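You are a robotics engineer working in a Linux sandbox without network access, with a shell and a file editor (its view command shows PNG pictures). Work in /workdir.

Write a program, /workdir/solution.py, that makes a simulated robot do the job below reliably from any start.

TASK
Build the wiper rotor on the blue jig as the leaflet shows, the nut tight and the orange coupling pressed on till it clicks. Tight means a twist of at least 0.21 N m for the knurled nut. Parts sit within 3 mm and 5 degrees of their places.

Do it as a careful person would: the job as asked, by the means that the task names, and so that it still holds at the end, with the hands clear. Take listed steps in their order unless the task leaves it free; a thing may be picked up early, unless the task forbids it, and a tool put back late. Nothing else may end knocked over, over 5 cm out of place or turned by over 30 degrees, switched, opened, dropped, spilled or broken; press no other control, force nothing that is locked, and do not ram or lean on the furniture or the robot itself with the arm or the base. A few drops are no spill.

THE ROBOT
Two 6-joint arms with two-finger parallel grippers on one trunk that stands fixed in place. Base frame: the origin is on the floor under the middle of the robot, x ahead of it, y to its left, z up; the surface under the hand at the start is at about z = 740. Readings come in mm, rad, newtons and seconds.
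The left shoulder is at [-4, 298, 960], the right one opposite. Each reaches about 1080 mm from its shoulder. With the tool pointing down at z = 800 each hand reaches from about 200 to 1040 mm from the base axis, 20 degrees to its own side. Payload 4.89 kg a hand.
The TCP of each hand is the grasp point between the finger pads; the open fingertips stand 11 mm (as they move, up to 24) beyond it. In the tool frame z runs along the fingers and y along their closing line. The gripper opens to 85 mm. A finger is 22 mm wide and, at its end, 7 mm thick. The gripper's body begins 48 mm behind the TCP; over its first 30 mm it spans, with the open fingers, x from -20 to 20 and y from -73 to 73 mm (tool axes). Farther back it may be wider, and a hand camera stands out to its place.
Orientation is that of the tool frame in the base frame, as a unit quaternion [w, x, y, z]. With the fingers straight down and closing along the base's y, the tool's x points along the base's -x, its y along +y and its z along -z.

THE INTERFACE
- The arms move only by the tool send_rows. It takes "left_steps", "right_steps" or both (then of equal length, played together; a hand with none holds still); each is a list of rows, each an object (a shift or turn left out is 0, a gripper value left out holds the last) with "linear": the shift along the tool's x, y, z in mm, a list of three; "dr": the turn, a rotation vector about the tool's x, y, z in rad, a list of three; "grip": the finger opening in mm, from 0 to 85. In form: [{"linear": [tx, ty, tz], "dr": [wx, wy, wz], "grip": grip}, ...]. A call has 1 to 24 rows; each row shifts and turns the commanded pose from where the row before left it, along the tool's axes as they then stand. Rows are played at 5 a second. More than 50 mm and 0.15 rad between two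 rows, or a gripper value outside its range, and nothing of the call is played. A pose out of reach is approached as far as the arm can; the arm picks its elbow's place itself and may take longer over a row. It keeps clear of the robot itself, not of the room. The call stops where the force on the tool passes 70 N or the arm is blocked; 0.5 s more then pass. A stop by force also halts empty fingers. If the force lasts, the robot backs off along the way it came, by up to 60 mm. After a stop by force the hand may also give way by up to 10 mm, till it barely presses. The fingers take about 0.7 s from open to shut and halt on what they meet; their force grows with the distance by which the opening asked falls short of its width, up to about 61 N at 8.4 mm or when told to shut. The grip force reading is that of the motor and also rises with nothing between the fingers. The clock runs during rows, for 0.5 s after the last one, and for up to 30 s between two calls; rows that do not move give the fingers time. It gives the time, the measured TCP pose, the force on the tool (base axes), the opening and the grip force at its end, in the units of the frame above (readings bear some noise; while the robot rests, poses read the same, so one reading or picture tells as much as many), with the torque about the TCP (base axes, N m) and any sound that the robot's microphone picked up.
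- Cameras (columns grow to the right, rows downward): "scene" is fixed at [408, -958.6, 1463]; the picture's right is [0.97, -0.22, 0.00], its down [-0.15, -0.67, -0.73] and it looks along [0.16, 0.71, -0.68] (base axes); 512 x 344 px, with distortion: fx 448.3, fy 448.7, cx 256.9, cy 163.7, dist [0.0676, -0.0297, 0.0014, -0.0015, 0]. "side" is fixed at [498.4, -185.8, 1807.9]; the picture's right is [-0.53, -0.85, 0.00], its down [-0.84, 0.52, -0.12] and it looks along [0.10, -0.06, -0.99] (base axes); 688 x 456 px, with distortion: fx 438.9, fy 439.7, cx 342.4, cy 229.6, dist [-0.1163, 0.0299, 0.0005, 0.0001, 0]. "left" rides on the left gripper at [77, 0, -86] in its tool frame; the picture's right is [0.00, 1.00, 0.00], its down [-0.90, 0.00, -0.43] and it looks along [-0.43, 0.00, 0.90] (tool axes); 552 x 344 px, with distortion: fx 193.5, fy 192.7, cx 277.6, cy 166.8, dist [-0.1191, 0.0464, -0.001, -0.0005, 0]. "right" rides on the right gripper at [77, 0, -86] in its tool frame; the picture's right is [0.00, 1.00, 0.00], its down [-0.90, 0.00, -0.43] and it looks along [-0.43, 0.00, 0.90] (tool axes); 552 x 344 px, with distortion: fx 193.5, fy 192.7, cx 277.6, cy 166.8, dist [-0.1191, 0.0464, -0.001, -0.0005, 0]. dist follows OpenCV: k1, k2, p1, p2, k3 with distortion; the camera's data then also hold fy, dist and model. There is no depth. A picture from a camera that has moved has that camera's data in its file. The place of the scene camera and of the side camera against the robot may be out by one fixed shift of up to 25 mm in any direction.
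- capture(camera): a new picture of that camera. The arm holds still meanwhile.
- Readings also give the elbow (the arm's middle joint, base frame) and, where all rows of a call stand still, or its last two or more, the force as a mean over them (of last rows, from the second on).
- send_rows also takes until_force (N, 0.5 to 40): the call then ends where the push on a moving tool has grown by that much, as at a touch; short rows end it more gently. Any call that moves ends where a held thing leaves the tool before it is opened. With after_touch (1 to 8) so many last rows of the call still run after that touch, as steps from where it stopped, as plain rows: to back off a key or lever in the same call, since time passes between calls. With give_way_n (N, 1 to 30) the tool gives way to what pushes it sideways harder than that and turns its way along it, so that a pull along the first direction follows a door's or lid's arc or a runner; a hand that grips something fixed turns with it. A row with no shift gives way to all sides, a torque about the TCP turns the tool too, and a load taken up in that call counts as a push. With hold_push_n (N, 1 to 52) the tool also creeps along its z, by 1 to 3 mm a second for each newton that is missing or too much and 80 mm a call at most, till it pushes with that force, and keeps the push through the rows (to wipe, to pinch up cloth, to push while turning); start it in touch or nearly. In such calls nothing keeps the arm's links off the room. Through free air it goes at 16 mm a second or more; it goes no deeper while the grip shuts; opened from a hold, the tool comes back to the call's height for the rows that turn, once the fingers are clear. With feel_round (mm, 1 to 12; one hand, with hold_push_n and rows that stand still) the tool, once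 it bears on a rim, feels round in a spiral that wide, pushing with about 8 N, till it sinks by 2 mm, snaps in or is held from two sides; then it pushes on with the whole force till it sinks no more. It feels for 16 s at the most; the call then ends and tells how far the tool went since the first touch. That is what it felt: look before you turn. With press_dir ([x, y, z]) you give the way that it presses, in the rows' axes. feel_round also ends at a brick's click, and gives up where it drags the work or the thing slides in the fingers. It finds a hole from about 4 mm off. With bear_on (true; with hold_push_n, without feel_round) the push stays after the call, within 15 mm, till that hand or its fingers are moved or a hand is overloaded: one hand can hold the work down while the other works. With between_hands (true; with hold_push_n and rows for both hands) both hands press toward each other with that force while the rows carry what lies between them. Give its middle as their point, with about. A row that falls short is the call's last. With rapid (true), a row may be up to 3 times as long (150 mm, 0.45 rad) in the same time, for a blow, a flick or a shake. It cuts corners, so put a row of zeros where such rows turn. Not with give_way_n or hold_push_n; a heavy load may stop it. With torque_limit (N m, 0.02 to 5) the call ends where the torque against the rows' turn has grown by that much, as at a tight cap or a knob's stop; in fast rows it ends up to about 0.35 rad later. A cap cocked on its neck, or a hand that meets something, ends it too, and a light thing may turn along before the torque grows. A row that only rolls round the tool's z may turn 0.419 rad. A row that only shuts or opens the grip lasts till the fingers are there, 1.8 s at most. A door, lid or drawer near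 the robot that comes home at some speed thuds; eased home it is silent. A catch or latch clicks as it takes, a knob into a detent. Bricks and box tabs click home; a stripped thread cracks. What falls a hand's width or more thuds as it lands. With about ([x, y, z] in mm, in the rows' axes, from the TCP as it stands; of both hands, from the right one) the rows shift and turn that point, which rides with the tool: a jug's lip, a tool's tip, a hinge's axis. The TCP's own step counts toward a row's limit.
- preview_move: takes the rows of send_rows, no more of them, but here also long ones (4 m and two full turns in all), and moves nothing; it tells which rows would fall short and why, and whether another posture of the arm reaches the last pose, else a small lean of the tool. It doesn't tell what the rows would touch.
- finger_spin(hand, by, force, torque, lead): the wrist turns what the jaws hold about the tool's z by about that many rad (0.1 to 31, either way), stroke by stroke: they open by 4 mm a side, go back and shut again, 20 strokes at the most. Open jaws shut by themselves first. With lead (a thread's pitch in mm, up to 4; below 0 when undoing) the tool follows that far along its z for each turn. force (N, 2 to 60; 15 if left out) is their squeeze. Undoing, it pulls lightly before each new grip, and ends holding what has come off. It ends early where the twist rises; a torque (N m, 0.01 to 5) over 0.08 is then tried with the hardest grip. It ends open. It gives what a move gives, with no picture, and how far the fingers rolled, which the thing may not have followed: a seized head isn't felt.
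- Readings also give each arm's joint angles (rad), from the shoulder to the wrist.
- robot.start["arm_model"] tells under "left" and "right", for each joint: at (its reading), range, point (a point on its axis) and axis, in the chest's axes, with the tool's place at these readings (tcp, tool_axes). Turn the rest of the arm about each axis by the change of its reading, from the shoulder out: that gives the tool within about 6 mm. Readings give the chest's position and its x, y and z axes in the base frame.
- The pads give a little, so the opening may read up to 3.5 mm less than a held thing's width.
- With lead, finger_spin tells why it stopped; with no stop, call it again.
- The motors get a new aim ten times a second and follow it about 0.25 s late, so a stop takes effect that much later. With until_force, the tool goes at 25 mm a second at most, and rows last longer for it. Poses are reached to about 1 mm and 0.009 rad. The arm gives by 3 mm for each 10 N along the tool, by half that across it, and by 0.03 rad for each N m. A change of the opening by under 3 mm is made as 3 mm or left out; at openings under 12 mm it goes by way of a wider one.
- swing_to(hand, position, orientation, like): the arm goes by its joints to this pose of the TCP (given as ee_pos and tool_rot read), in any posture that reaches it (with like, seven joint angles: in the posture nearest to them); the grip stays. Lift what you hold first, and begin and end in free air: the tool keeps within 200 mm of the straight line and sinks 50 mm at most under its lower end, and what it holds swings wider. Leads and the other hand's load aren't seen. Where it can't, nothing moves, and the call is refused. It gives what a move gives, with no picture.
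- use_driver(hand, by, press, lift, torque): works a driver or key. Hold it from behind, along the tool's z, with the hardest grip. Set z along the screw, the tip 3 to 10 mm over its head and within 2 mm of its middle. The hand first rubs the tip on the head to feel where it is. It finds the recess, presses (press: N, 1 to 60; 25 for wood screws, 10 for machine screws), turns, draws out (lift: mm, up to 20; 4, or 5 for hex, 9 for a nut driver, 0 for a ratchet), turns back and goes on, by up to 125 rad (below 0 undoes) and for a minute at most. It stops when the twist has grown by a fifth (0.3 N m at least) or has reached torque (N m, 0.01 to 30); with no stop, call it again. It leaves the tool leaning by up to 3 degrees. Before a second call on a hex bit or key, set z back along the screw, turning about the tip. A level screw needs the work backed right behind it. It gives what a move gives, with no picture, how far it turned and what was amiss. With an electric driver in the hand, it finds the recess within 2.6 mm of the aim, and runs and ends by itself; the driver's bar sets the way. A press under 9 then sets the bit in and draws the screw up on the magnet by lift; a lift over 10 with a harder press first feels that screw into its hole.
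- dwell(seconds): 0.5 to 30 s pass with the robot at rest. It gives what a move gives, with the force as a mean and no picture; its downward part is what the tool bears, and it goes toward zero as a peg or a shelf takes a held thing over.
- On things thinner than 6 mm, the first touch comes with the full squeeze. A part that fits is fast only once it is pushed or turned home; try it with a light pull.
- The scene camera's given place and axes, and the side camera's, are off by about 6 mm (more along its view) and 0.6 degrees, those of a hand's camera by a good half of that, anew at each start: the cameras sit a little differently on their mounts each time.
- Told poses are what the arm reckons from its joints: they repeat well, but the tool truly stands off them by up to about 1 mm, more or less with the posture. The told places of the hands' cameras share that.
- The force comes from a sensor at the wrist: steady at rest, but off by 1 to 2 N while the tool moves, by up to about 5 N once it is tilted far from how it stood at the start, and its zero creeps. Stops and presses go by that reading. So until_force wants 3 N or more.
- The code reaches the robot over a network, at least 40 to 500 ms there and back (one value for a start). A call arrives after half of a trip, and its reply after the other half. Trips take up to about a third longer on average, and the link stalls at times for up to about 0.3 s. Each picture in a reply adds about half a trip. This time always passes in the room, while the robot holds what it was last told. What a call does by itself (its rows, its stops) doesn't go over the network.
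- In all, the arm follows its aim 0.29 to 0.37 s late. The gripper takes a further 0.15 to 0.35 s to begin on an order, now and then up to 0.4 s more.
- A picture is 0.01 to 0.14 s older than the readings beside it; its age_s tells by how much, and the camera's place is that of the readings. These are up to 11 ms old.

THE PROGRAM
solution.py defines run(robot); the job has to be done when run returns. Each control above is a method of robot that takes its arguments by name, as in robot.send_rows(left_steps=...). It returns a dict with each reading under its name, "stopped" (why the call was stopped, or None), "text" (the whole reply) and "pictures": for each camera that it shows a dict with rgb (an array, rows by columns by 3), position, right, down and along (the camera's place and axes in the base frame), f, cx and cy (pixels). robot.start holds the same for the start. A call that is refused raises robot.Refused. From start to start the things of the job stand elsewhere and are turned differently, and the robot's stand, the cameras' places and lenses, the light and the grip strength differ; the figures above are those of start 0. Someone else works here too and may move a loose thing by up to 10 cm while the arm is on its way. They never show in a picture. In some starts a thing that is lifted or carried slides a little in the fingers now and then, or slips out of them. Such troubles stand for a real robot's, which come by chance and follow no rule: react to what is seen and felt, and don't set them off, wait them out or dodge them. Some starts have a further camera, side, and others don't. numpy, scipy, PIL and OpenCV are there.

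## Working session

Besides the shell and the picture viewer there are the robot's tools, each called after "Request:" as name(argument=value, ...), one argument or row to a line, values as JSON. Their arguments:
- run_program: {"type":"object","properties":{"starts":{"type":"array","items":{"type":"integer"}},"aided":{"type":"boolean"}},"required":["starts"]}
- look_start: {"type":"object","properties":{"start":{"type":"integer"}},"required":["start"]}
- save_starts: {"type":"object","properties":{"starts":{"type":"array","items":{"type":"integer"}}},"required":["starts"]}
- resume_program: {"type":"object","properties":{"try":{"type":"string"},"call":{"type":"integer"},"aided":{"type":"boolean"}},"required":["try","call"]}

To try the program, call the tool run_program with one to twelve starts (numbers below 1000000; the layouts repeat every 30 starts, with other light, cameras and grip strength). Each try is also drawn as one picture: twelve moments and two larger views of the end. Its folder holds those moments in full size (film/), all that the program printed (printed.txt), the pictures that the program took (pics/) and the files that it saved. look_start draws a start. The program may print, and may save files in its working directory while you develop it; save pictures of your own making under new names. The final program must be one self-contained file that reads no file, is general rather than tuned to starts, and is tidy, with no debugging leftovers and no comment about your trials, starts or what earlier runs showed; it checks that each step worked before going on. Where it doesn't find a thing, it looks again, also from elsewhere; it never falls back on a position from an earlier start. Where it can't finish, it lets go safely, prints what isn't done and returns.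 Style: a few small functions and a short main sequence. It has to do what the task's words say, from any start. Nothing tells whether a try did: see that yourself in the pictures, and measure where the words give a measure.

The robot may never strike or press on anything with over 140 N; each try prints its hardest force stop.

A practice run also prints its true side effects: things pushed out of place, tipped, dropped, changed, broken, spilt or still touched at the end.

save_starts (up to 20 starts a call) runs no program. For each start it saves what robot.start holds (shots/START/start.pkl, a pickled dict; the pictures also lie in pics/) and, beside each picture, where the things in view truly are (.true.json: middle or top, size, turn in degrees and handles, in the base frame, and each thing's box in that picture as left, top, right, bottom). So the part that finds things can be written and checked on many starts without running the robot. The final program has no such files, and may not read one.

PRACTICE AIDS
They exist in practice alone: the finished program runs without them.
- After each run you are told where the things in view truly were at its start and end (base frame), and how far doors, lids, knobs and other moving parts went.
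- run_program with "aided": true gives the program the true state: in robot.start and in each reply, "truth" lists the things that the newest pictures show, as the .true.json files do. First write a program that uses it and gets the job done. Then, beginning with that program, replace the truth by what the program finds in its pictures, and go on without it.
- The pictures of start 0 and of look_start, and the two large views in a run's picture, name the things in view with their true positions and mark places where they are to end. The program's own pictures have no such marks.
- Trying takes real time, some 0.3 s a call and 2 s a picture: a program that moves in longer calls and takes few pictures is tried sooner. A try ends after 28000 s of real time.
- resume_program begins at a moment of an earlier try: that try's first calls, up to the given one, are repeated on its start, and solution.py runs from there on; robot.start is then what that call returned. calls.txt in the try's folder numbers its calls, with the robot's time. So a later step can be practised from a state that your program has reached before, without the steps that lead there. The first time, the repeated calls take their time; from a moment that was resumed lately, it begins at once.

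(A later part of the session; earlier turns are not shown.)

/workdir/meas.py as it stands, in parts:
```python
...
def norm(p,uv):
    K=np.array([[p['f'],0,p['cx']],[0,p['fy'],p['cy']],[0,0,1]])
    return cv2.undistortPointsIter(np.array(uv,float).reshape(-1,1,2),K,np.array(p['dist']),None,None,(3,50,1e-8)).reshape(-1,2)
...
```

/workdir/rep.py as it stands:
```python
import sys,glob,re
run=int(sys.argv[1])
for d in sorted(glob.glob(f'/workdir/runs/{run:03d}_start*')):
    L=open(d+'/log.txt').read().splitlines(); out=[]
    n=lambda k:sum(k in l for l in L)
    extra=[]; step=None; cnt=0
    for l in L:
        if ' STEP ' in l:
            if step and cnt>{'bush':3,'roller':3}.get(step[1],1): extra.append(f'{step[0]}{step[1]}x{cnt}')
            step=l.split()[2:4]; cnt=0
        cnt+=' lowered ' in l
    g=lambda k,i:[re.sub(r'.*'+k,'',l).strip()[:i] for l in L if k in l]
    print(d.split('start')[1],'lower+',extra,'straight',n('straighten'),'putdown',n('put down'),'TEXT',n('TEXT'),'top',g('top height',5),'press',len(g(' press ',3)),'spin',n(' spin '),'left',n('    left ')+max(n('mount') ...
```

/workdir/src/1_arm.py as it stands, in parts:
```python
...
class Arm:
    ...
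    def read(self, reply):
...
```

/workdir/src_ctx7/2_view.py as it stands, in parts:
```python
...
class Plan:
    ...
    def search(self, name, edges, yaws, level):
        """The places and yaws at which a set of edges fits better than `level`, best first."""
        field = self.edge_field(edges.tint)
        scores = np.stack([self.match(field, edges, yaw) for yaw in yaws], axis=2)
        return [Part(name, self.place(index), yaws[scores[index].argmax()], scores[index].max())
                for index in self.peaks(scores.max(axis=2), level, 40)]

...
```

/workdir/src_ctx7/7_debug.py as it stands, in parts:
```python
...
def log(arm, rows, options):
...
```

Request:
run_program(
  starts=[210,211,212,213,214,215,216,217,218,219],
)

```text
start 210: the program ran to its end; ended at 1292 s after 714 calls; force stops 0; side effects: none; picture: runs/033_start210/film.png
truly, at the start (base frame, mm): rotor shaft middle [556.0, -111.0, 832.0], turned 154.0 degrees; guide rod middle [865.0, -205.0, 811.0], turned -90.0 degrees; thrust bush middle [862.0, -370.0, 746.0], turned -103.0 degrees; wiper roller middle [657.0, -133.0, 756.0], turned -4.0 degrees; wiper roller middle [564.0, -588.0, 756.0], turned -176.0 degrees; wiper roller middle [541.0, -500.0, 756.0], turned -165.0 degrees; guide rod middle [865.0, -250.0, 811.0], turned -90.0 degrees; thrust bush middle [516.0, -373.0, 746.0], turned -72.0 degrees; wiper roller middle [472.0, -321.0, 756.0], turned 108.0 degrees; wiper roller middle [871.0, -461.0, 756.0], turned 50.0 degrees; wiper roller middle [722.0, -484.0, 756.0], turned -118.0 degrees; guide rod middle [865.0, -295.0, 811.0], turned -90.0 degrees; thrust bush middle [798.0, -336.0, 746.0], turned 141.0 degrees; wiper roller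 middle [805.0, -415.0, 756.0], turned -14.0 degrees; wiper roller middle [618.0, -354.0, 756.0], turned -91.0 degrees; wiper roller middle [543.0, -308.0, 756.0], turned 1.0 degrees
truly, at the end (base frame, mm): rotor shaft middle [719.0, -260.0, 842.0], turned 150.0 degrees; guide rod middle [700.0, -208.0, 821.0], turned -122.0 degrees; thrust bush middle [701.0, -208.0, 772.0], turned 46.0 degrees; wiper roller middle [773.0, -249.0, 794.0], turned -2.0 degrees; wiper roller middle [702.0, -292.0, 858.0], turned -123.0 degrees; wiper roller middle [700.0, -208.0, 858.0], turned -164.0 degrees; guide rod middle [773.0, -249.0, 821.0], turned -131.0 degrees; thrust bush middle [702.0, -292.0, 772.0], turned -169.0 degrees; wiper roller middle [700.0, -209.0, 826.0], turned -149.0 degrees; wiper roller middle [772.0, -249.0, 858.0], turned 64.0 degrees; wiper roller middle [702.0, -292.0, 826.0], turned 157.0 degrees; guide rod middle [702.0, -292.0, 821.0], turned -65.0 degrees; thrust bush middle [772.0, -249.0, 772.0], turned 76.0 degrees; wiper roller middle [772.0, -249.0, 826.0], turned 11.0 degrees; wiper roller middle [700.0, -208.0, 794.0], turned 23.0 degrees; wiper roller middle [702.0, -292.0, 794.0], turned -154.0 degrees
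It seems that the coupling is no longer where it was; looking again.
The rotor is built, the nut is tight and the coupling has clicked.

start 211: the program ran to its end; ended at 1235 s after 716 calls; force stops 0; side effects: none; picture: runs/033_start211/film.png
truly, at the start (base frame, mm): rotor shaft middle [545.0, 0.0, 832.0], turned -20.0 degrees; guide rod middle [765.0, -155.0, 811.0], turned -90.0 degrees; thrust bush middle [539.0, -239.0, 746.0], turned 179.0 degrees; wiper roller middle [535.0, -302.0, 756.0], turned -115.0 degrees; wiper roller middle [589.0, -526.0, 756.0], turned -166.0 degrees; wiper roller middle [580.0, -350.0, 756.0], turned 150.0 degrees; guide rod middle [765.0, -200.0, 811.0], turned -90.0 degrees; thrust bush middle [678.0, -358.0, 746.0], turned -62.0 degrees; wiper roller middle [714.0, -236.0, 756.0], turned -59.0 degrees; wiper roller middle [619.0, -411.0, 756.0], turned 83.0 degrees; wiper roller middle [453.0, -213.0, 756.0], turned -165.0 degrees; guide rod middle [765.0, -245.0, 811.0], turned -90.0 degrees; thrust bush middle [496.0, -418.0, 746.0], turned -158.0 degrees; wiper roller middle [493.0, -504.0, 756.0], turned 7.0 degrees; wiper roller middle [368.0, -422.0, 756.0], turned -169.0 degrees; wiper roller middle [617.0, -294.0, 756.0], turned 163.0 degrees
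truly, at the end (base frame, mm): rotor shaft middle [637.0, -200.0, 842.0], turned -91.0 degrees; guide rod middle [602.0, -158.0, 821.0], turned -123.0 degrees; thrust bush middle [673.0, -200.0, 772.0], turned 146.0 degrees; wiper roller middle [673.0, -200.0, 794.0], turned -91.0 degrees; wiper roller middle [672.0, -200.0, 858.0], turned -137.0 degrees; wiper roller middle [601.0, -242.0, 794.0], turned 69.0 degrees; guide rod middle [673.0, -200.0, 821.0], turned -124.0 degrees; thrust bush middle [601.0, -158.0, 772.0], turned 53.0 degrees; wiper roller middle [601.0, -158.0, 794.0], turned 65.0 degrees; wiper roller middle [672.0, -200.0, 826.0], turned 122.0 degrees; wiper roller middle [601.0, -158.0, 826.0], turned -73.0 degrees; guide rod middle [601.0, -241.0, 821.0], turned -67.0 degrees; thrust bush middle [601.0, -241.0, 772.0], turned 129.0 degrees; wiper roller middle [600.0, -242.0, 858.0], turned 59.0 degrees; wiper roller middle [602.0, -158.0, 858.0], turned -154.0 degrees; wiper roller middle [601.0, -241.0, 826.0], turned -22.0 degrees
The rotor is built, the nut is tight and the coupling has clicked.

start 212: the program ran to its end; ended at 1390 s after 750 calls; force stops 0; side effects: none; picture: runs/033_start212/film.png
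truly, at the start (base frame, mm): rotor shaft middle [590.0, -140.0, 832.0], turned 141.0 degrees; guide rod middle [865.0, -205.0, 811.0], turned -90.0 degrees; thrust bush middle [859.0, -370.0, 746.0], turned 67.0 degrees; wiper roller middle [686.0, -489.0, 756.0], turned 71.0 degrees; wiper roller middle [820.0, -229.0, 756.0], turned 15.0 degrees; wiper roller middle [556.0, -348.0, 756.0], turned 137.0 degrees; guide rod middle [865.0, -250.0, 811.0], turned -90.0 degrees; thrust bush middle [677.0, -544.0, 746.0], turned -76.0 degrees; wiper roller middle [827.0, -603.0, 756.0], turned 67.0 degrees; wiper roller middle [710.0, -370.0, 756.0], turned -159.0 degrees; wiper roller middle [810.0, -543.0, 756.0], turned 3.0 degrees; guide rod middle [865.0, -295.0, 811.0], turned -90.0 degrees; thrust bush middle [864.0, -124.0, 746.0], turned 57.0 degrees; wiper roller middle [663.0, -614.0, 756.0], turned 69.0 degrees; wiper roller middle [768.0, -341.0, 756.0], turned -43.0 degrees; wiper roller middle [612.0, -616.0, 756.0], turned 92.0 degrees
truly, at the end (base frame, mm): rotor shaft middle [719.0, -260.0, 842.0], turned 151.0 degrees; thrust bush middle [773.0, -249.0, 772.0], turned 32.0 degrees; wiper roller middle [700.0, -208.0, 826.0], turned 173.0 degrees; wiper roller middle [702.0, -291.0, 794.0], turned -166.0 degrees; wiper roller middle [773.0, -248.0, 826.0], turned 163.0 degrees; guide rod middle [773.0, -249.0, 821.0], turned -130.0 degrees; thrust bush middle [702.0, -291.0, 772.0], turned -132.0 degrees; wiper roller middle [773.0, -248.0, 858.0], turned 88.0 degrees; wiper roller middle [700.0, -208.0, 794.0], turned -95.0 degrees; wiper roller middle [701.0, -291.0, 826.0], turned -72.0 degrees; guide rod middle [702.0, -291.0, 821.0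], turned -66.0 degrees; thrust bush middle [700.0, -208.0, 772.0], turned 124.0 degrees; wiper roller middle [700.0, -208.0, 858.0], turned 80.0 degrees; wiper roller middle [773.0, -248.0, 794.0], turned -137.0 degrees; wiper roller middle [701.0, -291.0, 858.0], turned 146.0 degrees; top spider middle [719.0, -260.0, 885.0], turned 150.0 degrees
It seems that the roller is no longer where it was; looking again.
The rotor is built, the nut is tight and the coupling has clicked.

start 213: the program ran to its end; ended at 1546 s after 919 calls; force stops 0; side effects: none; picture: runs/033_start213/film.png
truly, at the start (base frame, mm): rotor shaft middle [384.0, -195.0, 832.0], turned 95.0 degrees; guide rod middle [765.0, -255.0, 811.0], turned -90.0 degrees; thrust bush middle [428.0, -702.0, 746.0], turned -107.0 degrees; wiper roller middle [540.0, -176.0, 756.0], turned 149.0 degrees; wiper roller middle [510.0, -578.0, 756.0], turned -46.0 degrees; wiper roller middle [563.0, -538.0, 756.0], turned -67.0 degrees; guide rod middle [765.0, -300.0, 811.0], turned -90.0 degrees; thrust bush middle [554.0, -455.0, 746.0], turned -16.0 degrees; wiper roller middle [673.0, -426.0, 756.0], turned 121.0 degrees; wiper roller middle [613.0, -395.0, 756.0], turned 117.0 degrees; wiper roller middle [719.0, -479.0, 756.0], turned -164.0 degrees; guide rod middle [765.0, -345.0, 811.0], turned -90.0 degrees; thrust bush middle [588.0, -122.0, 746.0], turned 151.0 degrees; wiper roller middle [652.0, -534.0, 756.0], turned 96.0 degrees; wiper roller middle [660.0, -626.0, 756.0], turned -85.0 degrees; wiper roller middle [487.0, -512.0, 756.0], turned 116.0 degrees
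truly, at the end (base frame, mm): rotor shaft middle [619.0, -289.0, 842.0], turned 31.0 degrees; guide rod middle [600.0, -259.0, 821.0], turned -116.0 degrees; thrust bush middle [602.0, -342.0, 772.0], turned -143.0 degrees; wiper roller middle [672.0, -299.0, 794.0], turned 112.0 degrees; wiper roller middle [673.0, -300.0, 858.0], turned -8.0 degrees; wiper roller middle [602.0, -341.0, 826.0], turned -138.0 degrees; guide rod middle [673.0, -299.0, 821.0], turned -45.0 degrees; thrust bush middle [672.0, -299.0, 772.0], turned 0.0 degrees; wiper roller middle [599.0, -259.0, 794.0], turned -127.0 degrees; wiper roller middle [601.0, -342.0, 858.0], turned -22.0 degrees; wiper roller middle [602.0, -341.0, 794.0], turned 157.0 degrees; guide rod middle [602.0, -342.0, 821.0], turned -56.0 degrees; thrust bush middle [600.0, -259.0, 772.0], turned -127.0 degrees; wiper roller middle [673.0, -299.0, 826.0], turned 95.0 degrees; wiper roller middle [600.0, -259.0, 858.0], turned -77.0 degrees; wiper roller middle [600.0, -259.0, 826.0], turned -113.0 degrees
It seems that the roller slipped out of the fingers; looking again.
It seems that the shaft slipped out of the fingers; looking again.
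It seems that the roller is no longer where it was; looking again.
The rotor is built, the nut is tight and the coupling has clicked.

start 214: the program ran to its end; ended at 1701 s after 900 calls; force stops 0; side effects: none; picture: runs/033_start214/film.png
truly, at the start (base frame, mm): rotor shaft middle [533.0, -40.0, 832.0], turned -103.0 degrees; guide rod middle [815.0, -155.0, 811.0], turned -90.0 degrees; thrust bush middle [658.0, -330.0, 746.0], turned -34.0 degrees; wiper roller middle [444.0, -313.0, 756.0], turned -101.0 degrees; wiper roller middle [557.0, -462.0, 756.0], turned -88.0 degrees; wiper roller middle [817.0, -376.0, 756.0], turned -49.0 degrees; guide rod middle [815.0, -200.0, 811.0], turned -90.0 degrees; thrust bush middle [705.0, -373.0, 746.0], turned 31.0 degrees; wiper roller middle [428.0, -461.0, 756.0], turned 143.0 degrees; wiper roller middle [572.0, -291.0, 756.0], turned 64.0 degrees; wiper roller middle [444.0, -565.0, 756.0], turned 121.0 degrees; guide rod middle [815.0, -245.0, 811.0], turned -90.0 degrees; thrust bush middle [495.0, -345.0, 746.0], turned 111.0 degrees; wiper roller middle [749.0, -314.0, 756.0], turned -39.0 degrees; wiper roller middle [587.0, -588.0, 756.0], turned 4.0 degrees; wiper roller middle [642.0, -396.0, 756.0], turned -149.0 degrees
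truly, at the end (base frame, mm): rotor shaft middle [687.0, -200.0, 842.0], turned -89.0 degrees; guide rod middle [650.0, -158.0, 821.0], turned -123.0 degrees; thrust bush middle [723.0, -200.0, 772.0], turned 3.0 degrees; wiper roller middle [650.0, -159.0, 826.0], turned -66.0 degrees; wiper roller middle [653.0, -242.0, 826.0], turned -164.0 degrees; wiper roller middle [723.0, -199.0, 826.0], turned -22.0 degrees; guide rod middle [723.0, -199.0, 821.0], turned -136.0 degrees; thrust bush middle [650.0, -159.0, 772.0], turned 157.0 degrees; wiper roller middle [723.0, -199.0, 858.0], turned -179.0 degrees; wiper roller middle [651.0, -159.0, 794.0], turned 166.0 degrees; wiper roller middle [652.0, -243.0, 858.0], turned -176.0 degrees; guide rod middle [652.0, -242.0, 821.0], turned -67.0 degrees; thrust bush middle [652.0, -242.0, 772.0], turned -41.0 degrees; wiper roller middle [723.0, -200.0, 794.0], turned -26.0 degrees; wiper roller middle [650.0, -159.0, 858.0], turned 13.0 degrees; wiper roller middle [652.0, -242.0, 794.0], turned 134.0 degrees
It seems that something is in the way at the bush; looking again.
It seems that the roller slipped out of the fingers; looking again.
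It seems that the roller slipped out of the fingers; looking again.
The rotor is built, the nut is tight and the coupling has clicked.

start 215: the program ran to its end; ended at 1537 s after 685 calls; force stops 0; side effects: none; picture: runs/033_start215/film.png
truly, at the start (base frame, mm): rotor shaft middle [606.0, -55.0, 832.0], turned 73.0 degrees; guide rod middle [765.0, -155.0, 811.0], turned -90.0 degrees; thrust bush middle [424.0, -189.0, 746.0], turned -50.0 degrees; wiper roller middle [715.0, -86.0, 756.0], turned 159.0 degrees; wiper roller middle [632.0, -387.0, 756.0], turned 96.0 degrees; wiper roller middle [432.0, -387.0, 756.0], turned -95.0 degrees; guide rod middle [765.0, -200.0, 811.0], turned -90.0 degrees; thrust bush middle [680.0, -359.0, 746.0], turned -138.0 degrees; wiper roller middle [539.0, -398.0, 756.0], turned -157.0 degrees; wiper roller middle [713.0, -138.0, 756.0], turned -21.0 degrees; wiper roller middle [655.0, -519.0, 756.0], turned -45.0 degrees; guide rod middle [765.0, -245.0, 811.0], turned -90.0 degrees; thrust bush middle [417.0, -443.0, 746.0], turned -105.0 degrees; wiper roller middle [563.0, -603.0, 756.0], turned -5.0 degrees; wiper roller middle [500.0, -323.0, 756.0], turned 67.0 degrees; wiper roller middle [635.0, -469.0, 756.0], turned -109.0 degrees
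truly, at the end (base frame, mm): rotor shaft middle [619.0, -189.0, 842.0], turned 31.0 degrees; guide rod middle [600.0, -158.0, 821.0], turned -116.0 degrees; thrust bush middle [600.0, -158.0, 772.0], turned 22.0 degrees; wiper roller middle [599.0, -158.0, 794.0], turned -124.0 degrees; wiper roller middle [673.0, -199.0, 826.0], turned 129.0 degrees; wiper roller middle [602.0, -241.0, 826.0], turned -171.0 degrees; guide rod middle [673.0, -199.0, 821.0], turned -123.0 degrees; thrust bush middle [673.0, -200.0, 772.0], turned -146.0 degrees; wiper roller middle [599.0, -159.0, 826.0], turned -39.0 degrees; wiper roller middle [673.0, -199.0, 794.0], turned 111.0 degrees; wiper roller middle [600.0, -159.0, 858.0], turned -43.0 degrees; guide rod middle [602.0, -242.0, 821.0], turned -68.0 degrees; thrust bush middle [602.0, -242.0, 772.0], turned -164.0 degrees; wiper roller middle [602.0, -242.0, 858.0], turned 57.0 degrees; wiper roller middle [602.0, -242.0, 794.0], turned -22.0 degrees; wiper roller middle [672.0, -200.0, 858.0], turned -86.0 degrees
The rotor is built, the nut is tight and the coupling has clicked.

start 216: the program ran to its end; ended at 1702 s after 806 calls; force stops 0; side effects: none; picture: runs/033_start216/film.png
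truly, at the start (base frame, mm): rotor shaft middle [644.0, -103.0, 832.0], turned -60.0 degrees; guide rod middle [965.0, -155.0, 811.0], turned -90.0 degrees; thrust bush middle [833.0, -311.0, 746.0], turned -92.0 degrees; wiper roller middle [1021.0, -498.0, 756.0], turned -78.0 degrees; wiper roller middle [771.0, -545.0, 756.0], turned -142.0 degrees; wiper roller middle [955.0, -392.0, 756.0], turned 49.0 degrees; guide rod middle [965.0, -200.0, 811.0], turned -90.0 degrees; thrust bush middle [894.0, -345.0, 746.0], turned 158.0 degrees; wiper roller middle [820.0, -488.0, 756.0], turned -36.0 degrees; wiper roller middle [918.0, -261.0, 756.0], turned -166.0 degrees; wiper roller middle [823.0, -352.0, 756.0], turned 76.0 degrees; guide rod middle [965.0, -245.0, 811.0], turned -90.0 degrees; thrust bush middle [909.0, -151.0, 746.0], turned 79.0 degrees; wiper roller middle [705.0, -225.0, 756.0], turned -117.0 degrees; wiper roller middle [614.0, -473.0, 756.0], turned -4.0 degrees; wiper roller middle [833.0, -423.0, 756.0], turned -67.0 degrees
truly, at the end (base frame, mm): rotor shaft middle [837.0, -200.0, 842.0], turned -91.0 degrees; guide rod middle [802.0, -158.0, 821.0], turned -102.0 degrees; thrust bush middle [873.0, -200.0, 772.0], turned -132.0 degrees; wiper roller middle [800.0, -241.0, 858.0], turned -42.0 degrees; wiper roller middle [872.0, -200.0, 858.0], turned -113.0 degrees; wiper roller middle [873.0, -200.0, 826.0], turned 75.0 degrees; guide rod middle [873.0, -200.0, 821.0], turned -45.0 degrees; thrust bush middle [801.0, -241.0, 772.0], turned 63.0 degrees; wiper roller middle [800.0, -241.0, 826.0], turned -114.0 degrees; wiper roller middle [800.0, -242.0, 794.0], turned 92.0 degrees; wiper roller middle [873.0, -200.0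, 794.0], turned 99.0 degrees; guide rod middle [800.0, -241.0, 821.0], turned -90.0 degrees; thrust bush middle [802.0, -158.0, 772.0], turned 160.0 degrees; wiper roller middle [802.0, -157.0, 794.0], turned -33.0 degrees; wiper roller middle [801.0, -157.0, 858.0], turned -6.0 degrees; wiper roller middle [802.0, -158.0, 826.0], turned 37.0 degrees
It seems that the roller is no longer where it was; looking again.
The rotor is built, the nut is tight and the coupling has clicked.

start 217: the program ran to its end; ended at 1430 s after 665 calls; force stops 0; side effects: none; picture: runs/033_start217/film.png
truly, at the start (base frame, mm): rotor shaft middle [524.0, 163.0, 832.0], turned 36.0 degrees; guide rod middle [765.0, -155.0, 811.0], turned -90.0 degrees; thrust bush middle [841.0, -388.0, 746.0], turned -83.0 degrees; wiper roller middle [652.0, -301.0, 756.0], turned 102.0 degrees; wiper roller middle [787.0, -493.0, 756.0], turned -110.0 degrees; wiper roller middle [661.0, -594.0, 756.0], turned 24.0 degrees; guide rod middle [765.0, -200.0, 811.0], turned -90.0 degrees; thrust bush middle [710.0, -89.0, 746.0], turned -6.0 degrees; wiper roller middle [512.0, -313.0, 756.0], turned 63.0 degrees; wiper roller middle [488.0, -379.0, 756.0], turned 169.0 degrees; wiper roller middle [759.0, -416.0, 756.0], turned -26.0 degrees; guide rod middle [765.0, -245.0, 811.0], turned -90.0 degrees; thrust bush middle [388.0, -207.0, 746.0], turned -27.0 degrees; wiper roller middle [654.0, -79.0, 756.0], turned -143.0 degrees; wiper roller middle [537.0, -503.0, 756.0], turned 27.0 degrees; wiper roller middle [627.0, -510.0, 756.0], turned 68.0 degrees
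truly, at the end (base frame, mm): rotor shaft middle [619.0, -189.0, 842.0], turned 31.0 degrees; guide rod middle [600.0, -159.0, 821.0], turned -120.0 degrees; thrust bush middle [602.0, -242.0, 772.0], turned -75.0 degrees; wiper roller middle [673.0, -199.0, 794.0], turned 31.0 degrees; wiper roller middle [673.0, -198.0, 858.0], turned -87.0 degrees; wiper roller middle [602.0, -241.0, 858.0], turned 79.0 degrees; guide rod middle [673.0, -199.0, 821.0], turned -127.0 degrees; thrust bush middle [673.0, -198.0, 772.0], turned 18.0 degrees; wiper roller middle [601.0, -241.0, 794.0], turned -25.0 degrees; wiper roller middle [601.0, -159.0, 826.0], turned -75.0 degrees; wiper roller middle [673.0, -198.0, 826.0], turned 9.0 degrees; guide rod middle [602.0, -242.0, 821.0], turned -69.0 degrees; thrust bush middle [600.0, -159.0, 772.0], turned 45.0 degrees; wiper roller middle [599.0, -159.0, 794.0], turned -70.0 degrees; wiper roller middle [600.0, -158.0, 858.0], turned 27.0 degrees; wiper roller middle [601.0, -241.0, 826.0], turned -5.0 degrees
The rotor is built, the nut is tight and the coupling has clicked.

start 218: the program ran to its end; ended at 1406 s after 716 calls; force stops 0; side effects: none; picture: runs/033_start218/film.png
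truly, at the start (base frame, mm): rotor shaft middle [564.0, -88.0, 832.0], turned 134.0 degrees; guide rod middle [815.0, -155.0, 811.0], turned -90.0 degrees; thrust bush middle [574.0, -440.0, 746.0], turned 86.0 degrees; wiper roller middle [437.0, -482.0, 756.0], turned -137.0 degrees; wiper roller middle [510.0, -442.0, 756.0], turned 4.0 degrees; wiper roller middle [769.0, -293.0, 756.0], turned 69.0 degrees; guide rod middle [815.0, -200.0, 811.0], turned -90.0 degrees; thrust bush middle [674.0, -464.0, 746.0], turned 30.0 degrees; wiper roller middle [758.0, -361.0, 756.0], turned -11.0 degrees; wiper roller middle [525.0, -241.0, 756.0], turned 26.0 degrees; wiper roller middle [576.0, -275.0, 756.0], turned -143.0 degrees; guide rod middle [815.0, -245.0, 811.0], turned -90.0 degrees; thrust bush middle [822.0, -343.0, 746.0], turned -164.0 degrees; wiper roller middle [476.0, -236.0, 756.0], turned -146.0 degrees; wiper roller middle [654.0, -531.0, 756.0], turned 150.0 degrees; wiper roller middle [685.0, -411.0, 756.0], turned -1.0 degrees
truly, at the end (base frame, mm): rotor shaft middle [669.0, -210.0, 842.0], turned 149.0 degrees; guide rod middle [651.0, -158.0, 821.0], turned -123.0 degrees; thrust bush middle [651.0, -158.0, 772.0], turned -144.0 degrees; wiper roller middle [651.0, -242.0, 858.0], turned -83.0 degrees; wiper roller middle [652.0, -241.0, 826.0], turned -72.0 degrees; wiper roller middle [723.0, -199.0, 794.0], turned 103.0 degrees; guide rod middle [723.0, -200.0, 821.0], turned -131.0 degrees; thrust bush middle [651.0, -241.0, 772.0], turned -52.0 degrees; wiper roller middle [724.0, -199.0, 826.0], turned 17.0 degrees; wiper roller middle [651.0, -241.0, 794.0], turned -90.0 degrees; wiper roller middle [651.0, -158.0,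 794.0], turned -31.0 degrees; guide rod middle [651.0, -241.0, 821.0], turned -64.0 degrees; thrust bush middle [723.0, -200.0, 772.0], turned -151.0 degrees; wiper roller middle [651.0, -158.0, 826.0], turned -57.0 degrees; wiper roller middle [650.0, -158.0, 858.0], turned 151.0 degrees; wiper roller middle [723.0, -199.0, 858.0], turned -38.0 degrees
It seems that the roller is no longer where it was; looking again.
The rotor is built, the nut is tight and the coupling has clicked.

start 219: the program ran to its end; ended at 477 s after 325 calls; force stops 0; side effects: none; picture: runs/033_start219/film.png
truly, at the start (base frame, mm): rotor shaft middle [567.0, -50.0, 832.0], turned 124.0 degrees; guide rod middle [815.0, -155.0, 811.0], turned -90.0 degrees; thrust bush middle [767.0, -198.0, 746.0], turned 120.0 degrees; wiper roller middle [743.0, -348.0, 756.0], turned 11.0 degrees; wiper roller middle [681.0, -364.0, 756.0], turned 109.0 degrees; wiper roller middle [622.0, -351.0, 756.0], turned -63.0 degrees; guide rod middle [815.0, -200.0, 811.0], turned -90.0 degrees; thrust bush middle [650.0, -295.0, 746.0], turned 132.0 degrees; wiper roller middle [754.0, -476.0, 756.0], turned -106.0 degrees; wiper roller middle [847.0, -579.0, 756.0], turned 167.0 degrees; wiper roller middle [731.0, -299.0, 756.0], turned -18.0 degrees; guide rod middle [815.0, -245.0, 811.0], turned -90.0 degrees; thrust bush middle [640.0, -424.0, 746.0], turned 37.0 degrees; wiper roller middle [823.0, -357.0, 756.0], turned 124.0 degrees; wiper roller middle [642.0, -546.0, 756.0], turned 122.0 degrees; wiper roller middle [584.0, -536.0, 756.0], turned 111.0 degrees
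truly, at the end (base frame, mm): rotor shaft middle [669.0, -210.0, 842.0], turned 149.0 degrees; guide rod middle [652.0, -158.0, 821.0], turned -121.0 degrees; thrust bush middle [652.0, -157.0, 772.0], turned -144.0 degrees; wiper roller middle [743.0, -348.0, 756.0], turned 11.0 degrees; wiper roller middle [681.0, -364.0, 756.0], turned 109.0 degrees; wiper roller middle [622.0, -351.0, 756.0], turned -63.0 degrees; guide rod middle [723.0, -200.0, 821.0], turned -132.0 degrees; thrust bush middle [723.0, -200.0, 772.0], turned 63.0 degrees; wiper roller middle [754.0, -476.0, 756.0], turned -106.0 degrees; wiper roller middle [847.0, -579.0, 756.0], turned 167.0 degrees; wiper roller middle [731.0, -299.0, 756.0], turned -18.0 degrees; guide rod middle [651.0, -240.0, 821.0], turned -68.0 degrees; thrust bush middle [642.0, -422.0, 746.0], turned 29.0 degrees; wiper roller middle [823.0, -357.0, 756.0], turned 124.0 degrees; wiper roller middle [642.0, -546.0, 756.0], turned 122.0 degrees; wiper roller middle [584.0, -536.0, 756.0], turned 111.0 degrees
It seems that the bush slipped out of the fingers; looking again.
Stopped: neither hand can get at the roller.  Not done: bush, roller, roller, roller, roller, roller, roller, roller, roller, roller, spider, disc, nut, coupling
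```

```bash
cd /workdir; python3 rep.py 33; sed -n '/STEP 6/,$p' runs/033_start219/log.txt | cut -c1-900; grep -n "put down\| found " runs/033_start219/log.txt | cut -c1-900 | head
```

```text
210 lower+ [] straight 0 putdown 0 TEXT 0 top ['0.2', '8.8', '-1.1'] press 3 spin 3 left 0
211 lower+ ['0shaftx4'] straight 0 putdown 3 TEXT 0 top ['0.8', '8.4', '-0.6'] press 2 spin 3 left 0
212 lower+ ['0shaftx3', '16spiderx3'] straight 0 putdown 2 TEXT 0 top ['0.5', '8.5', '-1.3'] press 3 spin 3 left 0
213 lower+ ['0shaftx3'] straight 0 putdown 3 TEXT 0 top ['0.2', '9.1', '-1.3'] press 3 spin 3 left 0
214 lower+ ['11rollerx4'] straight 0 putdown 1 TEXT 0 top ['0.4', '9.0', '-1.0'] press 3 spin 3 left 0
215 lower+ ['4bushx4', '16spiderx2'] straight 1 putdown 0 TEXT 0 top ['0.7', '9.2', '-0.8'] press 3 spin 3 left 0
216 lower+ ['0shaftx7'] straight 0 putdown 6 TEXT 0 top ['0.8', '8.7', '-0.6'] press 2 spin 3 left 0
217 lower+ [] straight 0 putdown 0 TEXT 0 top ['0.2', '9.4', '-0.9'] press 3 spin 3 left 0
218 lower+ ['16spiderx2'] straight 0 putdown 0 TEXT 0 top ['0.8', '8.5', '-0.2'] press 2 spin 3 left 0
219 lower+ ['0shaftx2'] straight 0 putdown 1 TEXT 0 top [] press 0 spin 0 left 0
#263 STEP 6 bush 2 395.2
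#267 hover bush [640.02, -423.95] [0.84, 0.56] 0.98 yaw -15.0 tilt 0
#270 gripped [640.5, -423.8, 766.5] [0.48, 0.15, 0.0] 17.6 18.4 [0.5, -0.5, 0.3]
#270 present bush -97.5 10.22
#271     right [639.3, -423.7, 824.2] F [0.1, -0.3, -0.4] w 12.9 [] stopped in row 3 (right hand): the held thing left the tool
#271 LOST the bush slipped out of the fingers
#282 in place bush [-1.05, -1.93] -0.07 0.22
#290 in place bush [-0.2, 0.61] -0.07 0.19
#290 tips [1.4, 0.42] 0.64 [1.62, 0.0] 0.73 [0.61, 1.2] 0.72
#305 stem [552.2, 140.21] 0.23
#305 stem [675.06, -198.25] 0.59
#305 found spider [552.2 140.2] yaw 103.2 sc 0.89 shaft [ 675.1 -198.2] yaw -0.6 sc 0.75 disc [733.1 -49.2] yaw 0.0 sc 0.76 roller [ 641.6 -545.7] yaw 0.0 sc 0.97 roller [ 730.1 -299.7] yaw 0.0 sc 0.97 roller [ 680.6 -364.2] yaw 0.0 sc 0.97 roller [ 742.1 -347.7] yaw 0.0 sc 0.97 roller [ 583.1 -536.7] yaw 0.0 sc 0.96 roller [ 620.6 -350.7] yaw 0.0 sc 0.96 roller [ 821.6 -356.7] yaw 0.0 sc 0.96 roller [ 752.6 -476.7] yaw 0.0 sc 0.96 roller [ 844.1 -578.7] yaw 0.0 sc 0.96 roller [556.1 136.8] yaw 0.0 sc 0.75 bush [ 641.3 -422. ] yaw 0.0 sc 0.61 nut [ 566.5 -289.5] yaw 0.0 sc 0.76 coupling [ 821.5 -460. ] yaw 0.0 sc 0.75
#318 examined [821.5, -460.02] 915.0 coupling/L [ 822.6 -459.6] yaw -3.8 sc 0.33 coupling [ 822.4 -459.6] yaw 0.0 sc 0.80 coupling [ 822.3 -459.6] yaw 0.0 sc 0.80
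#318 
#318 STOPPED neither hand can get at the roller
5:#37 found rod [ 814.5 -199.5] yaw 0.0 sc 0.67 rod [ 814.4 -154.5] yaw 0.0 sc 0.67 rod [ 814.6 -244.5] yaw 0.0 sc 0.68 spider [552.3 139.8] yaw 103.2 sc 0.89 shaft [576.8 -42.6] yaw 94.0 sc 0.80 disc [733.1 -49.2] yaw 0.0 sc 0.91 roller [ 730.1 -298.2] yaw 0.0 sc 0.97 roller [ 680.6 -362.7] yaw 0.0 sc 0.97 roller [ 742.1 -347.7] yaw 0.0 sc 0.97 roller [ 622.1 -350.7] yaw 0.0 sc 0.97 roller [ 821.6 -356.7] yaw 0.0 sc 0.96 roller [ 641.6 -545.7] yaw 0.0 sc 0.95 roller [ 752.6 -475.2] yaw 0.0 sc 0.95 roller [ 583.1 -535.2] yaw 0.0 sc 0.95 roller [ 845.6 -578.7] yaw 0.0 sc 0.94 bush [ 767. -198.] yaw 0.0 sc 0.60 bush [ 649.5 -294.5] yaw 0.0 sc 0.58 bush [ 639.2 -424.5] yaw 0.0 sc 0.44 nut [ 566.8 -289.5] yaw 0.0 sc 0.70 coupling [ 821.8 -459.5] yaw 0.0 sc 0.54
10:#57 put down bush upright [524.62, -179.71] 15.0 46.74
80:#305 found spider [552.2 140.2] yaw 103.2 sc 0.89 shaft [ 675.1 -198.2] yaw -0.6 sc 0.75 disc [733.1 -49.2] yaw 0.0 sc 0.76 roller [ 641.6 -545.7] yaw 0.0 sc 0.97 roller [ 730.1 -299.7] yaw 0.0 sc 0.97 roller [ 680.6 -364.2] yaw 0.0 sc 0.97 roller [ 742.1 -347.7] yaw 0.0 sc 0.97 roller [ 583.1 -536.7] yaw 0.0 sc 0.96 roller [ 620.6 -350.7] yaw 0.0 sc 0.96 roller [ 821.6 -356.7] yaw 0.0 sc 0.96 roller [ 752.6 -476.7] yaw 0.0 sc 0.96 roller [ 844.1 -578.7] yaw 0.0 sc 0.96 roller [556.1 136.8] yaw 0.0 sc 0.75 bush [ 641.3 -422. ] yaw 0.0 sc 0.61 nut [ 566.5 -289.5] yaw 0.0 sc 0.76 coupling [ 821.5 -460. ] yaw 0.0 sc 0.75
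```

View /workdir/runs/033_start219/film.png

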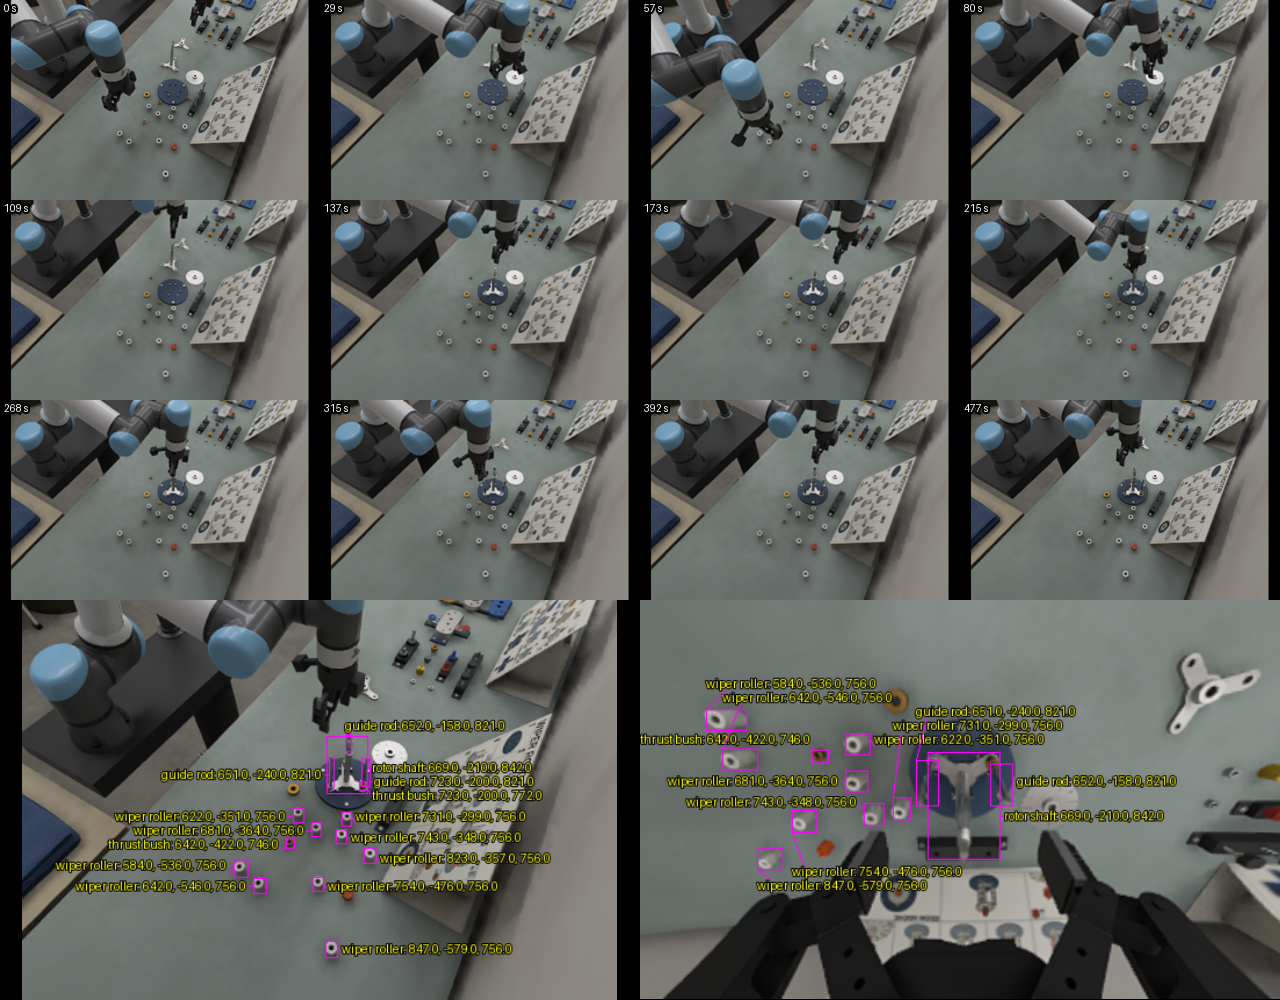

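```bash
cd /workdir && cat > t52.py <<'E'
import re,glob,numpy as np
from collections import Counter
need=dict(rod=3,bush=3,roller=9,nut=1,coupling=1,spider=1,disc=1,shaft=1); n=0
for f in sorted(glob.glob('runs/0[23]*_start*/log.txt')):
    L=open(f).read().splitlines(); r=[l for l in L if ' rack ' in l]
    if not r: continue
    m=re.search(r'jig \[ *([-\d.]+) +([-\d.]+)',r[0]); jig=np.array([float(m[1]),float(m[2])])
    for l in L:
        if ' found ' not in l: continue
        n+=1
        P=[(a,np.array([float(x),float(y)])-jig,float(sc)) for a,x,y,yaw,sc in re.findall(r'(\w+) \[ *([-\d.]+) +([-\d.]+) *\] yaw ([-\d.]+) sc ([-\d.]+)',l)]
        P=[p for p in P if p[2]>.33 and np.linalg.norm(p[1])>85 and not (p[1][0]>185 and abs(p[1][1])<240)]
        c=Counter(p[0] for p in P)
        out=[(p[0],p[1].round().tolist(),p[2]) for p in P if (p[0]=='roller' and p[2]<.88) or (p[0]!='roller' and c[p[0]]>need[p[0]])]
        if out: print(f[5:17],l.split()[0],out)
print(n)
E
python3 t52.py | tail -40; grep -B6 -A1 "in the way" runs/033_start214/log.txt | cut -c1-200; for s in 210 212 213 216 218; do grep -B1 -A22 "no longer" runs/033_start$s/log.txt | grep "hover\|no longer" | cut -c1-150; done; sed -n '/STEP 0/,/STEP 1/p' runs/033_start216/log.txt | grep "hover shaft\|present\|lowered" | tail -10
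```

```text
023_start100 #83 [('roller', [-98.0, 79.0], 0.83)]
026_start122 #123 [('spider', [34.0, 149.0], 0.85), ('spider', [-91.0, 88.0], 0.56)]
026_start122 #151 [('spider', [34.0, 149.0], 0.9), ('spider', [-91.0, 83.0], 0.69)]
031_start133 #351 [('roller', [-93.0, 119.0], 0.87)]
033_start216 #157 [('roller', [-120.0, -25.0], 0.86)]
033_start219 #305 [('roller', [-118.0, 336.0], 0.75)]
248
#229 lowered [650.73, -158.19, 818.0] aim [650.74, -158.41] 818.5
#241 in place bush [-0.12, 0.66] 0.02 0.58
#241 tips [0.81, -0.39] 0.62 [0.2, 0.2] 0.68 [0.61, -0.61] 0.64
#241 STEP 6 bush 2 408.2
#245 hover bush [495.12, -344.81] [0.66, 0.43] 0.9 yaw -7.5 tilt 0
#247     right [495.5, -344.6, 794.2] F [0.1, 0.1, 0.0] w 30.9 [] stopped in row 3 (right hand): TOUCH
#247 LOST something is in the way at the bush
#258 tips [0.61, 0.0] 0.61 [0.0, -0.39] 0.69 [0.39, -0.39] 0.66
#53 hover coupling [632.78, -285.57] [0.0, 0.0] 0.0 yaw 22.5 tilt 0
#53 LOST the coupling is no longer where it was
#96 hover shaft [562.15, -100.84] [-0.24, -0.0] 0.67 yaw 22.5 tilt 0
#484 hover roller [826.18, -600.12] [0.0, 0.0] 0.0 yaw -22.5 tilt 0
#484 LOST the roller is no longer where it was
#527 hover roller [809.35, -555.75] [1.16, -0.62] 0.94 yaw -22.5 tilt 0
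#556 hover roller [663.09, -614.2] [0.4, -0.58] 0.84 yaw -30.0 tilt 0
#485 hover roller [673.38, -426.25] [0.0, 0.0] 0.0 yaw -15.0 tilt 0
#485 LOST the roller is no longer where it was
#528 hover roller [540.58, -175.97] [-0.8, 1.29] 0.95 yaw 15.0 tilt 0
#557 hover roller [584.67, -460.17] [-0.21, 0.58] 0.98 yaw -22.5 tilt 0
#131 hover roller [1018.55, -497.53] [-1.57, 0.31] 0.0 yaw -15.0 tilt 26
#131 LOST the roller is no longer where it was
#174 hover roller [951.71, -563.71] [0.59, -1.37] 0.76 yaw -15.0 tilt 10
#189 hover shaft [633.77, -109.31] [-0.01, -0.6] 0.47 yaw 15.0 tilt 0
#425 hover roller [685.77, -409.74] [0.0, 0.0] 0.0 yaw -15.0 tilt 0
#425 LOST the roller is no longer where it was
#468 hover roller [510.27, -442.14] [-0.0, -0.9] 0.98 yaw -22.5 tilt 0
#497 hover roller [670.0, -499.87] [0.73, -0.13] 1.0 yaw 45.0 tilt 0
#61 lowered [755.11, -39.77, 740.09] aim [755.12, -39.84] 736.0
#78 lowered [634.49, -20.15, 739.8] aim [635.12, -19.84] 736.0
#93 lowered [735.81, -340.25, 739.58] aim [735.12, -339.84] 736.0
#108 lowered [915.76, -419.83, 739.27] aim [915.12, -419.84] 736.0
#124 lowered [775.64, 40.91, 739.86] aim [775.12, 40.16] 736.0
#182 lowered [895.72, -559.74, 740.17] aim [895.12, -559.84] 736.0
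#189 hover shaft [633.77, -109.31] [-0.01, -0.6] 0.47 yaw 15.0 tilt 0
#192 present shaft -15.93 98.6
#198 lowered [825.67, -199.77, 750.0] aim [825.12, -199.84] 748.0
```

```bash
cd /workdir && cat > t53.py <<'E'
import re,glob,numpy as np
F=[]
for f in sorted(glob.glob('runs/0[23]*_start*/log.txt')):
    L=open(f).read().splitlines()
    for k,l in enumerate(L):
        m=re.search(r'F \[([-\d.]+), ([-\d.]+), ([-\d.]+)\].*TOUCH',l)
        if m:
            n=np.linalg.norm([float(x) for x in m.groups()]); F.append(n)
            if n<1.0: print(f[5:17],l[:90],'|',L[k+1][:80])
print(len(F),np.histogram(F,[0,.5,1,1.5,2,3,5,8,12,50])[0])
E
python3 t53.py | tail -40
```

```text
029_start133 #105     right [744.4, -58.7, 771.8] F [0.3, 0.4, 0.1] w 17.7 [] stopped in row 13 (right  | #105 lowered [745.23, -58.42, 739.69] aim [744.92, -58.72] 736.0
031_start133 #63     right [575.9, -83.8, 771.0] F [0.6, 0.5, -0.6] w 24.1 [] stopped in row 13 (right  | #63 lowered [584.64, -78.67, 739.95] aim [584.84, -78.77] 736.0
031_start133 #125     right [746.6, -58.3, 769.7] F [0.0, 0.7, 0.4] w 17.7 [] stopped in row 12 (right  | #125 lowered [744.85, -58.86, 739.83] aim [744.84, -58.77] 736.0
031_start133 #140     right [521.4, 197.4, 770.1] F [0.6, 0.0, 0.2] w 27.2 [] stopped in row 12 (right  | #140 lowered [525.46, 201.26, 739.59] aim [524.84, 201.23] 736.0
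031_start133 #155     right [604.8, -339.0, 768.2] F [0.0, 0.2, 0.1] w 25.5 [] stopped in row 12 (right | #155 lowered [604.97, -339.01, 739.2] aim [604.84, -338.77] 736.0
031_start134 #157     right [437.4, -377.1, 772.9] F [-0.2, -0.3, 0.1] w 29.6 [] stopped in row 8 (righ | #158 gripped [437.3, -376.6, 773.9] [-0.11, -0.2, 5.87] 16.8 44.7 [1.1, -1.1, 2.
033_start210 #539     right [700.7, -208.7, 869.9] F [0.4, -0.7, 0.4] w 23.5 [] stopped in row 4 (right | #539 lowered [700.78, -208.6, 841.9] aim [701.28, -208.8] 840.0
033_start211 #62     right [455.4, -299.1, 767.4] F [0.1, -0.7, 0.2] w 23.5 [] stopped in row 13 (right | #62 lowered [455.34, -299.1, 739.4] aim [454.91, -299.67] 736.0
033_start211 #77     right [492.4, -121.8, 769.7] F [0.1, -0.4, 0.1] w 23.5 [] stopped in row 12 (right | #77 lowered [495.19, -120.56, 740.06] aim [494.91, -119.67] 736.0
033_start211 #212     right [602.7, -243.8, 871.3] F [-0.3, 0.1, -0.3] w 8.1 [] stopped in row 2 (right | #214     right [601.1, -238.2, 871.8] F [0.0, -1.2, -1.0] w 8.1 [] stopped in ro
033_start211 #625     right [625.4, -199.9, 922.0] F [0.2, -0.7, 0.5] w 27.5 [] stopped in row 14 (righ | #625 lowered [625.46, -199.9, 894.0] aim [624.91, -199.67] 892.0
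033_start212 #76     right [671.6, 89.0, 769.0] F [0.4, 0.0, 0.4] w 28.1 [] stopped in row 12 (right ha | #76 lowered [674.39, 90.67, 739.38] aim [674.18, 90.38] 736.0
033_start212 #118     right [772.6, -252.3, 872.7] F [0.1, 0.7, -0.5] w 8.1 [] stopped in row 2 (right  | #120     right [772.1, -246.3, 871.9] F [0.5, -1.8, -0.5] w 8.1 [] stopped in ro
033_start212 #159     right [701.4, -205.6, 871.8] F [0.0, 0.1, -0.9] w 8.1 [] stopped in row 2 (right  | #160 captive [True, True]
033_start212 #658     right [724.7, -249.9, 922.2] F [0.6, 0.1, -0.4] w 28.1 [] stopped in row 14 (righ | #658 lowered [724.7, -250.07, 894.2] aim [724.18, -249.62] 892.0
033_start212 #721     right [724.6, -250.1, 958.5] F [0.1, 0.3, 0.3] w 25.5 [] stopped in row 6 (right  | #721 lowered [724.54, -250.1, 929.5] aim [724.18, -249.62] 926.0
033_start213 #153     right [655.4, -721.1, 762.9] F [0.4, -0.1, 0.3] w 31.9 [] stopped in row 12 (righ | #153 lowered [655.39, -721.14, 739.7] aim [655.38, -720.75] 736.0
033_start213 #332     right [600.6, -260.8, 872.0] F [0.1, 0.3, 0.1] w 8.1 [] stopped in row 2 (right h | #334     right [602.9, -255.8, 872.5] F [-0.6, -1.1, -0.2] w 8.1 [] stopped in r
033_start213 #373     right [600.5, -338.8, 872.3] F [0.3, 0.2, -0.2] w 8.1 [] stopped in row 2 (right  | #374 captive [True, True]
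033_start214 #82     right [722.6, -201.9, 872.1] F [0.3, 0.2, -0.3] w 8.0 [] stopped in row 2 (right h | #84     right [721.9, -197.4, 872.3] F [0.1, -0.6, -0.1] w 8.0 [] stopped in row
033_start214 #84     right [721.9, -197.4, 872.3] F [0.1, -0.6, -0.1] w 8.0 [] stopped in row 2 (right  | #85 captive [True, True]
033_start214 #121     right [650.1, -159.4, 871.9] F [0.3, -0.4, 0.3] w 8.0 [] stopped in row 2 (right  | #123     right [652.2, -156.8, 872.6] F [-0.2, -0.6, -0.2] w 8.0 [] stopped in r
033_start214 #123     right [652.2, -156.8, 872.6] F [-0.2, -0.6, -0.2] w 8.0 [] stopped in row 2 (righ | #124 captive [True, True]
033_start214 #162     right [649.5, -239.1, 871.7] F [0.2, -0.1, 0.2] w 8.0 [] stopped in row 2 (right  | #163 captive [True, True]
033_start214 #247     right [495.5, -344.6, 794.2] F [0.1, 0.1, 0.0] w 30.9 [] stopped in row 3 (right  | #247 LOST something is in the way at the bush
033_start214 #696     right [723.4, -199.8, 870.1] F [0.2, -0.2, 0.3] w 23.5 [] stopped in row 4 (right | #696 lowered [723.35, -199.86, 842.1] aim [722.76, -199.95] 840.0
033_start214 #892     right [675.3, -199.8, 968.6] F [0.2, -0.4, 0.8] w 0.0 [] stopped in row 7 (right  | #892 top height -1.0
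033_start215 #88     right [673.3, -202.4, 871.4] F [-0.3, -0.2, -0.4] w 8.1 [] stopped in row 2 (right | #90     right [673.5, -198.2, 872.6] F [-0.9, 0.0, -0.2] w 8.1 [] stopped in row
033_start215 #90     right [673.5, -198.2, 872.6] F [-0.9, 0.0, -0.2] w 8.1 [] stopped in row 2 (right  | #91 captive [True, True]
033_start215 #168     right [599.5, -239.4, 872.3] F [0.0, -0.3, -0.1] w 8.1 [] stopped in row 2 (right | #169 captive [True, True]
033_start215 #204     right [679.7, -209.8, 914.4] F [-0.4, 0.4, 0.4] w 17.6 [] stopped in row 8 (right | #204 lowered [679.75, -209.79, 887.9] aim [678.9, -209.76] 871.0
033_start217 #82     right [673.4, -202.5, 872.1] F [0.5, 0.0, -0.2] w 7.9 [] stopped in row 2 (right h | #84     right [674.1, -199.3, 872.5] F [-0.4, -1.0, -0.4] w 7.9 [] stopped in ro
033_start217 #121     right [600.2, -160.6, 871.6] F [-0.3, 0.7, 0.1] w 7.9 [] stopped in row 2 (right  | #123     right [602.6, -156.5, 872.2] F [-0.4, 0.0, -0.1] w 7.9 [] stopped in ro
033_start217 #123     right [602.6, -156.5, 872.2] F [-0.4, 0.0, -0.1] w 7.9 [] stopped in row 2 (right | #124 captive [True, True]
033_start217 #162     right [600.4, -238.9, 872.8] F [-0.2, -0.5, -0.2] w 7.9 [] stopped in row 2 (righ | #163 captive [True, True]
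033_start217 #256     right [613.6, -240.7, 898.6] F [-0.1, 0.5, 0.5] w 17.6 [] stopped in row 10 (righ | #256 lowered [613.67, -240.7, 872.1] aim [613.46, -240.77] 871.0
033_start218 #86     right [724.1, -198.7, 869.9] F [0.2, -0.1, 0.5] w 8.1 [] stopped in row 9 (right h | #86 lowered [724.1, -198.7, 753.9] aim [723.27, -198.71] 752.0
033_start218 #164     right [651.0, -240.6, 870.5] F [0.1, 0.4, 0.1] w 8.1 [] stopped in row 9 (right h | #164 lowered [651.5, -240.74, 754.5] aim [651.3, -240.32] 752.0
033_start219 #62     right [524.5, -179.8, 771.8] F [-0.3, -0.5, -0.3] w 17.9 [] stopped in row 13 (rig | #62 lowered [525.3, -179.74, 739.69] aim [524.62, -179.71] 736.0
550 [ 28  95 155 114  77  58  23   0   0]
```

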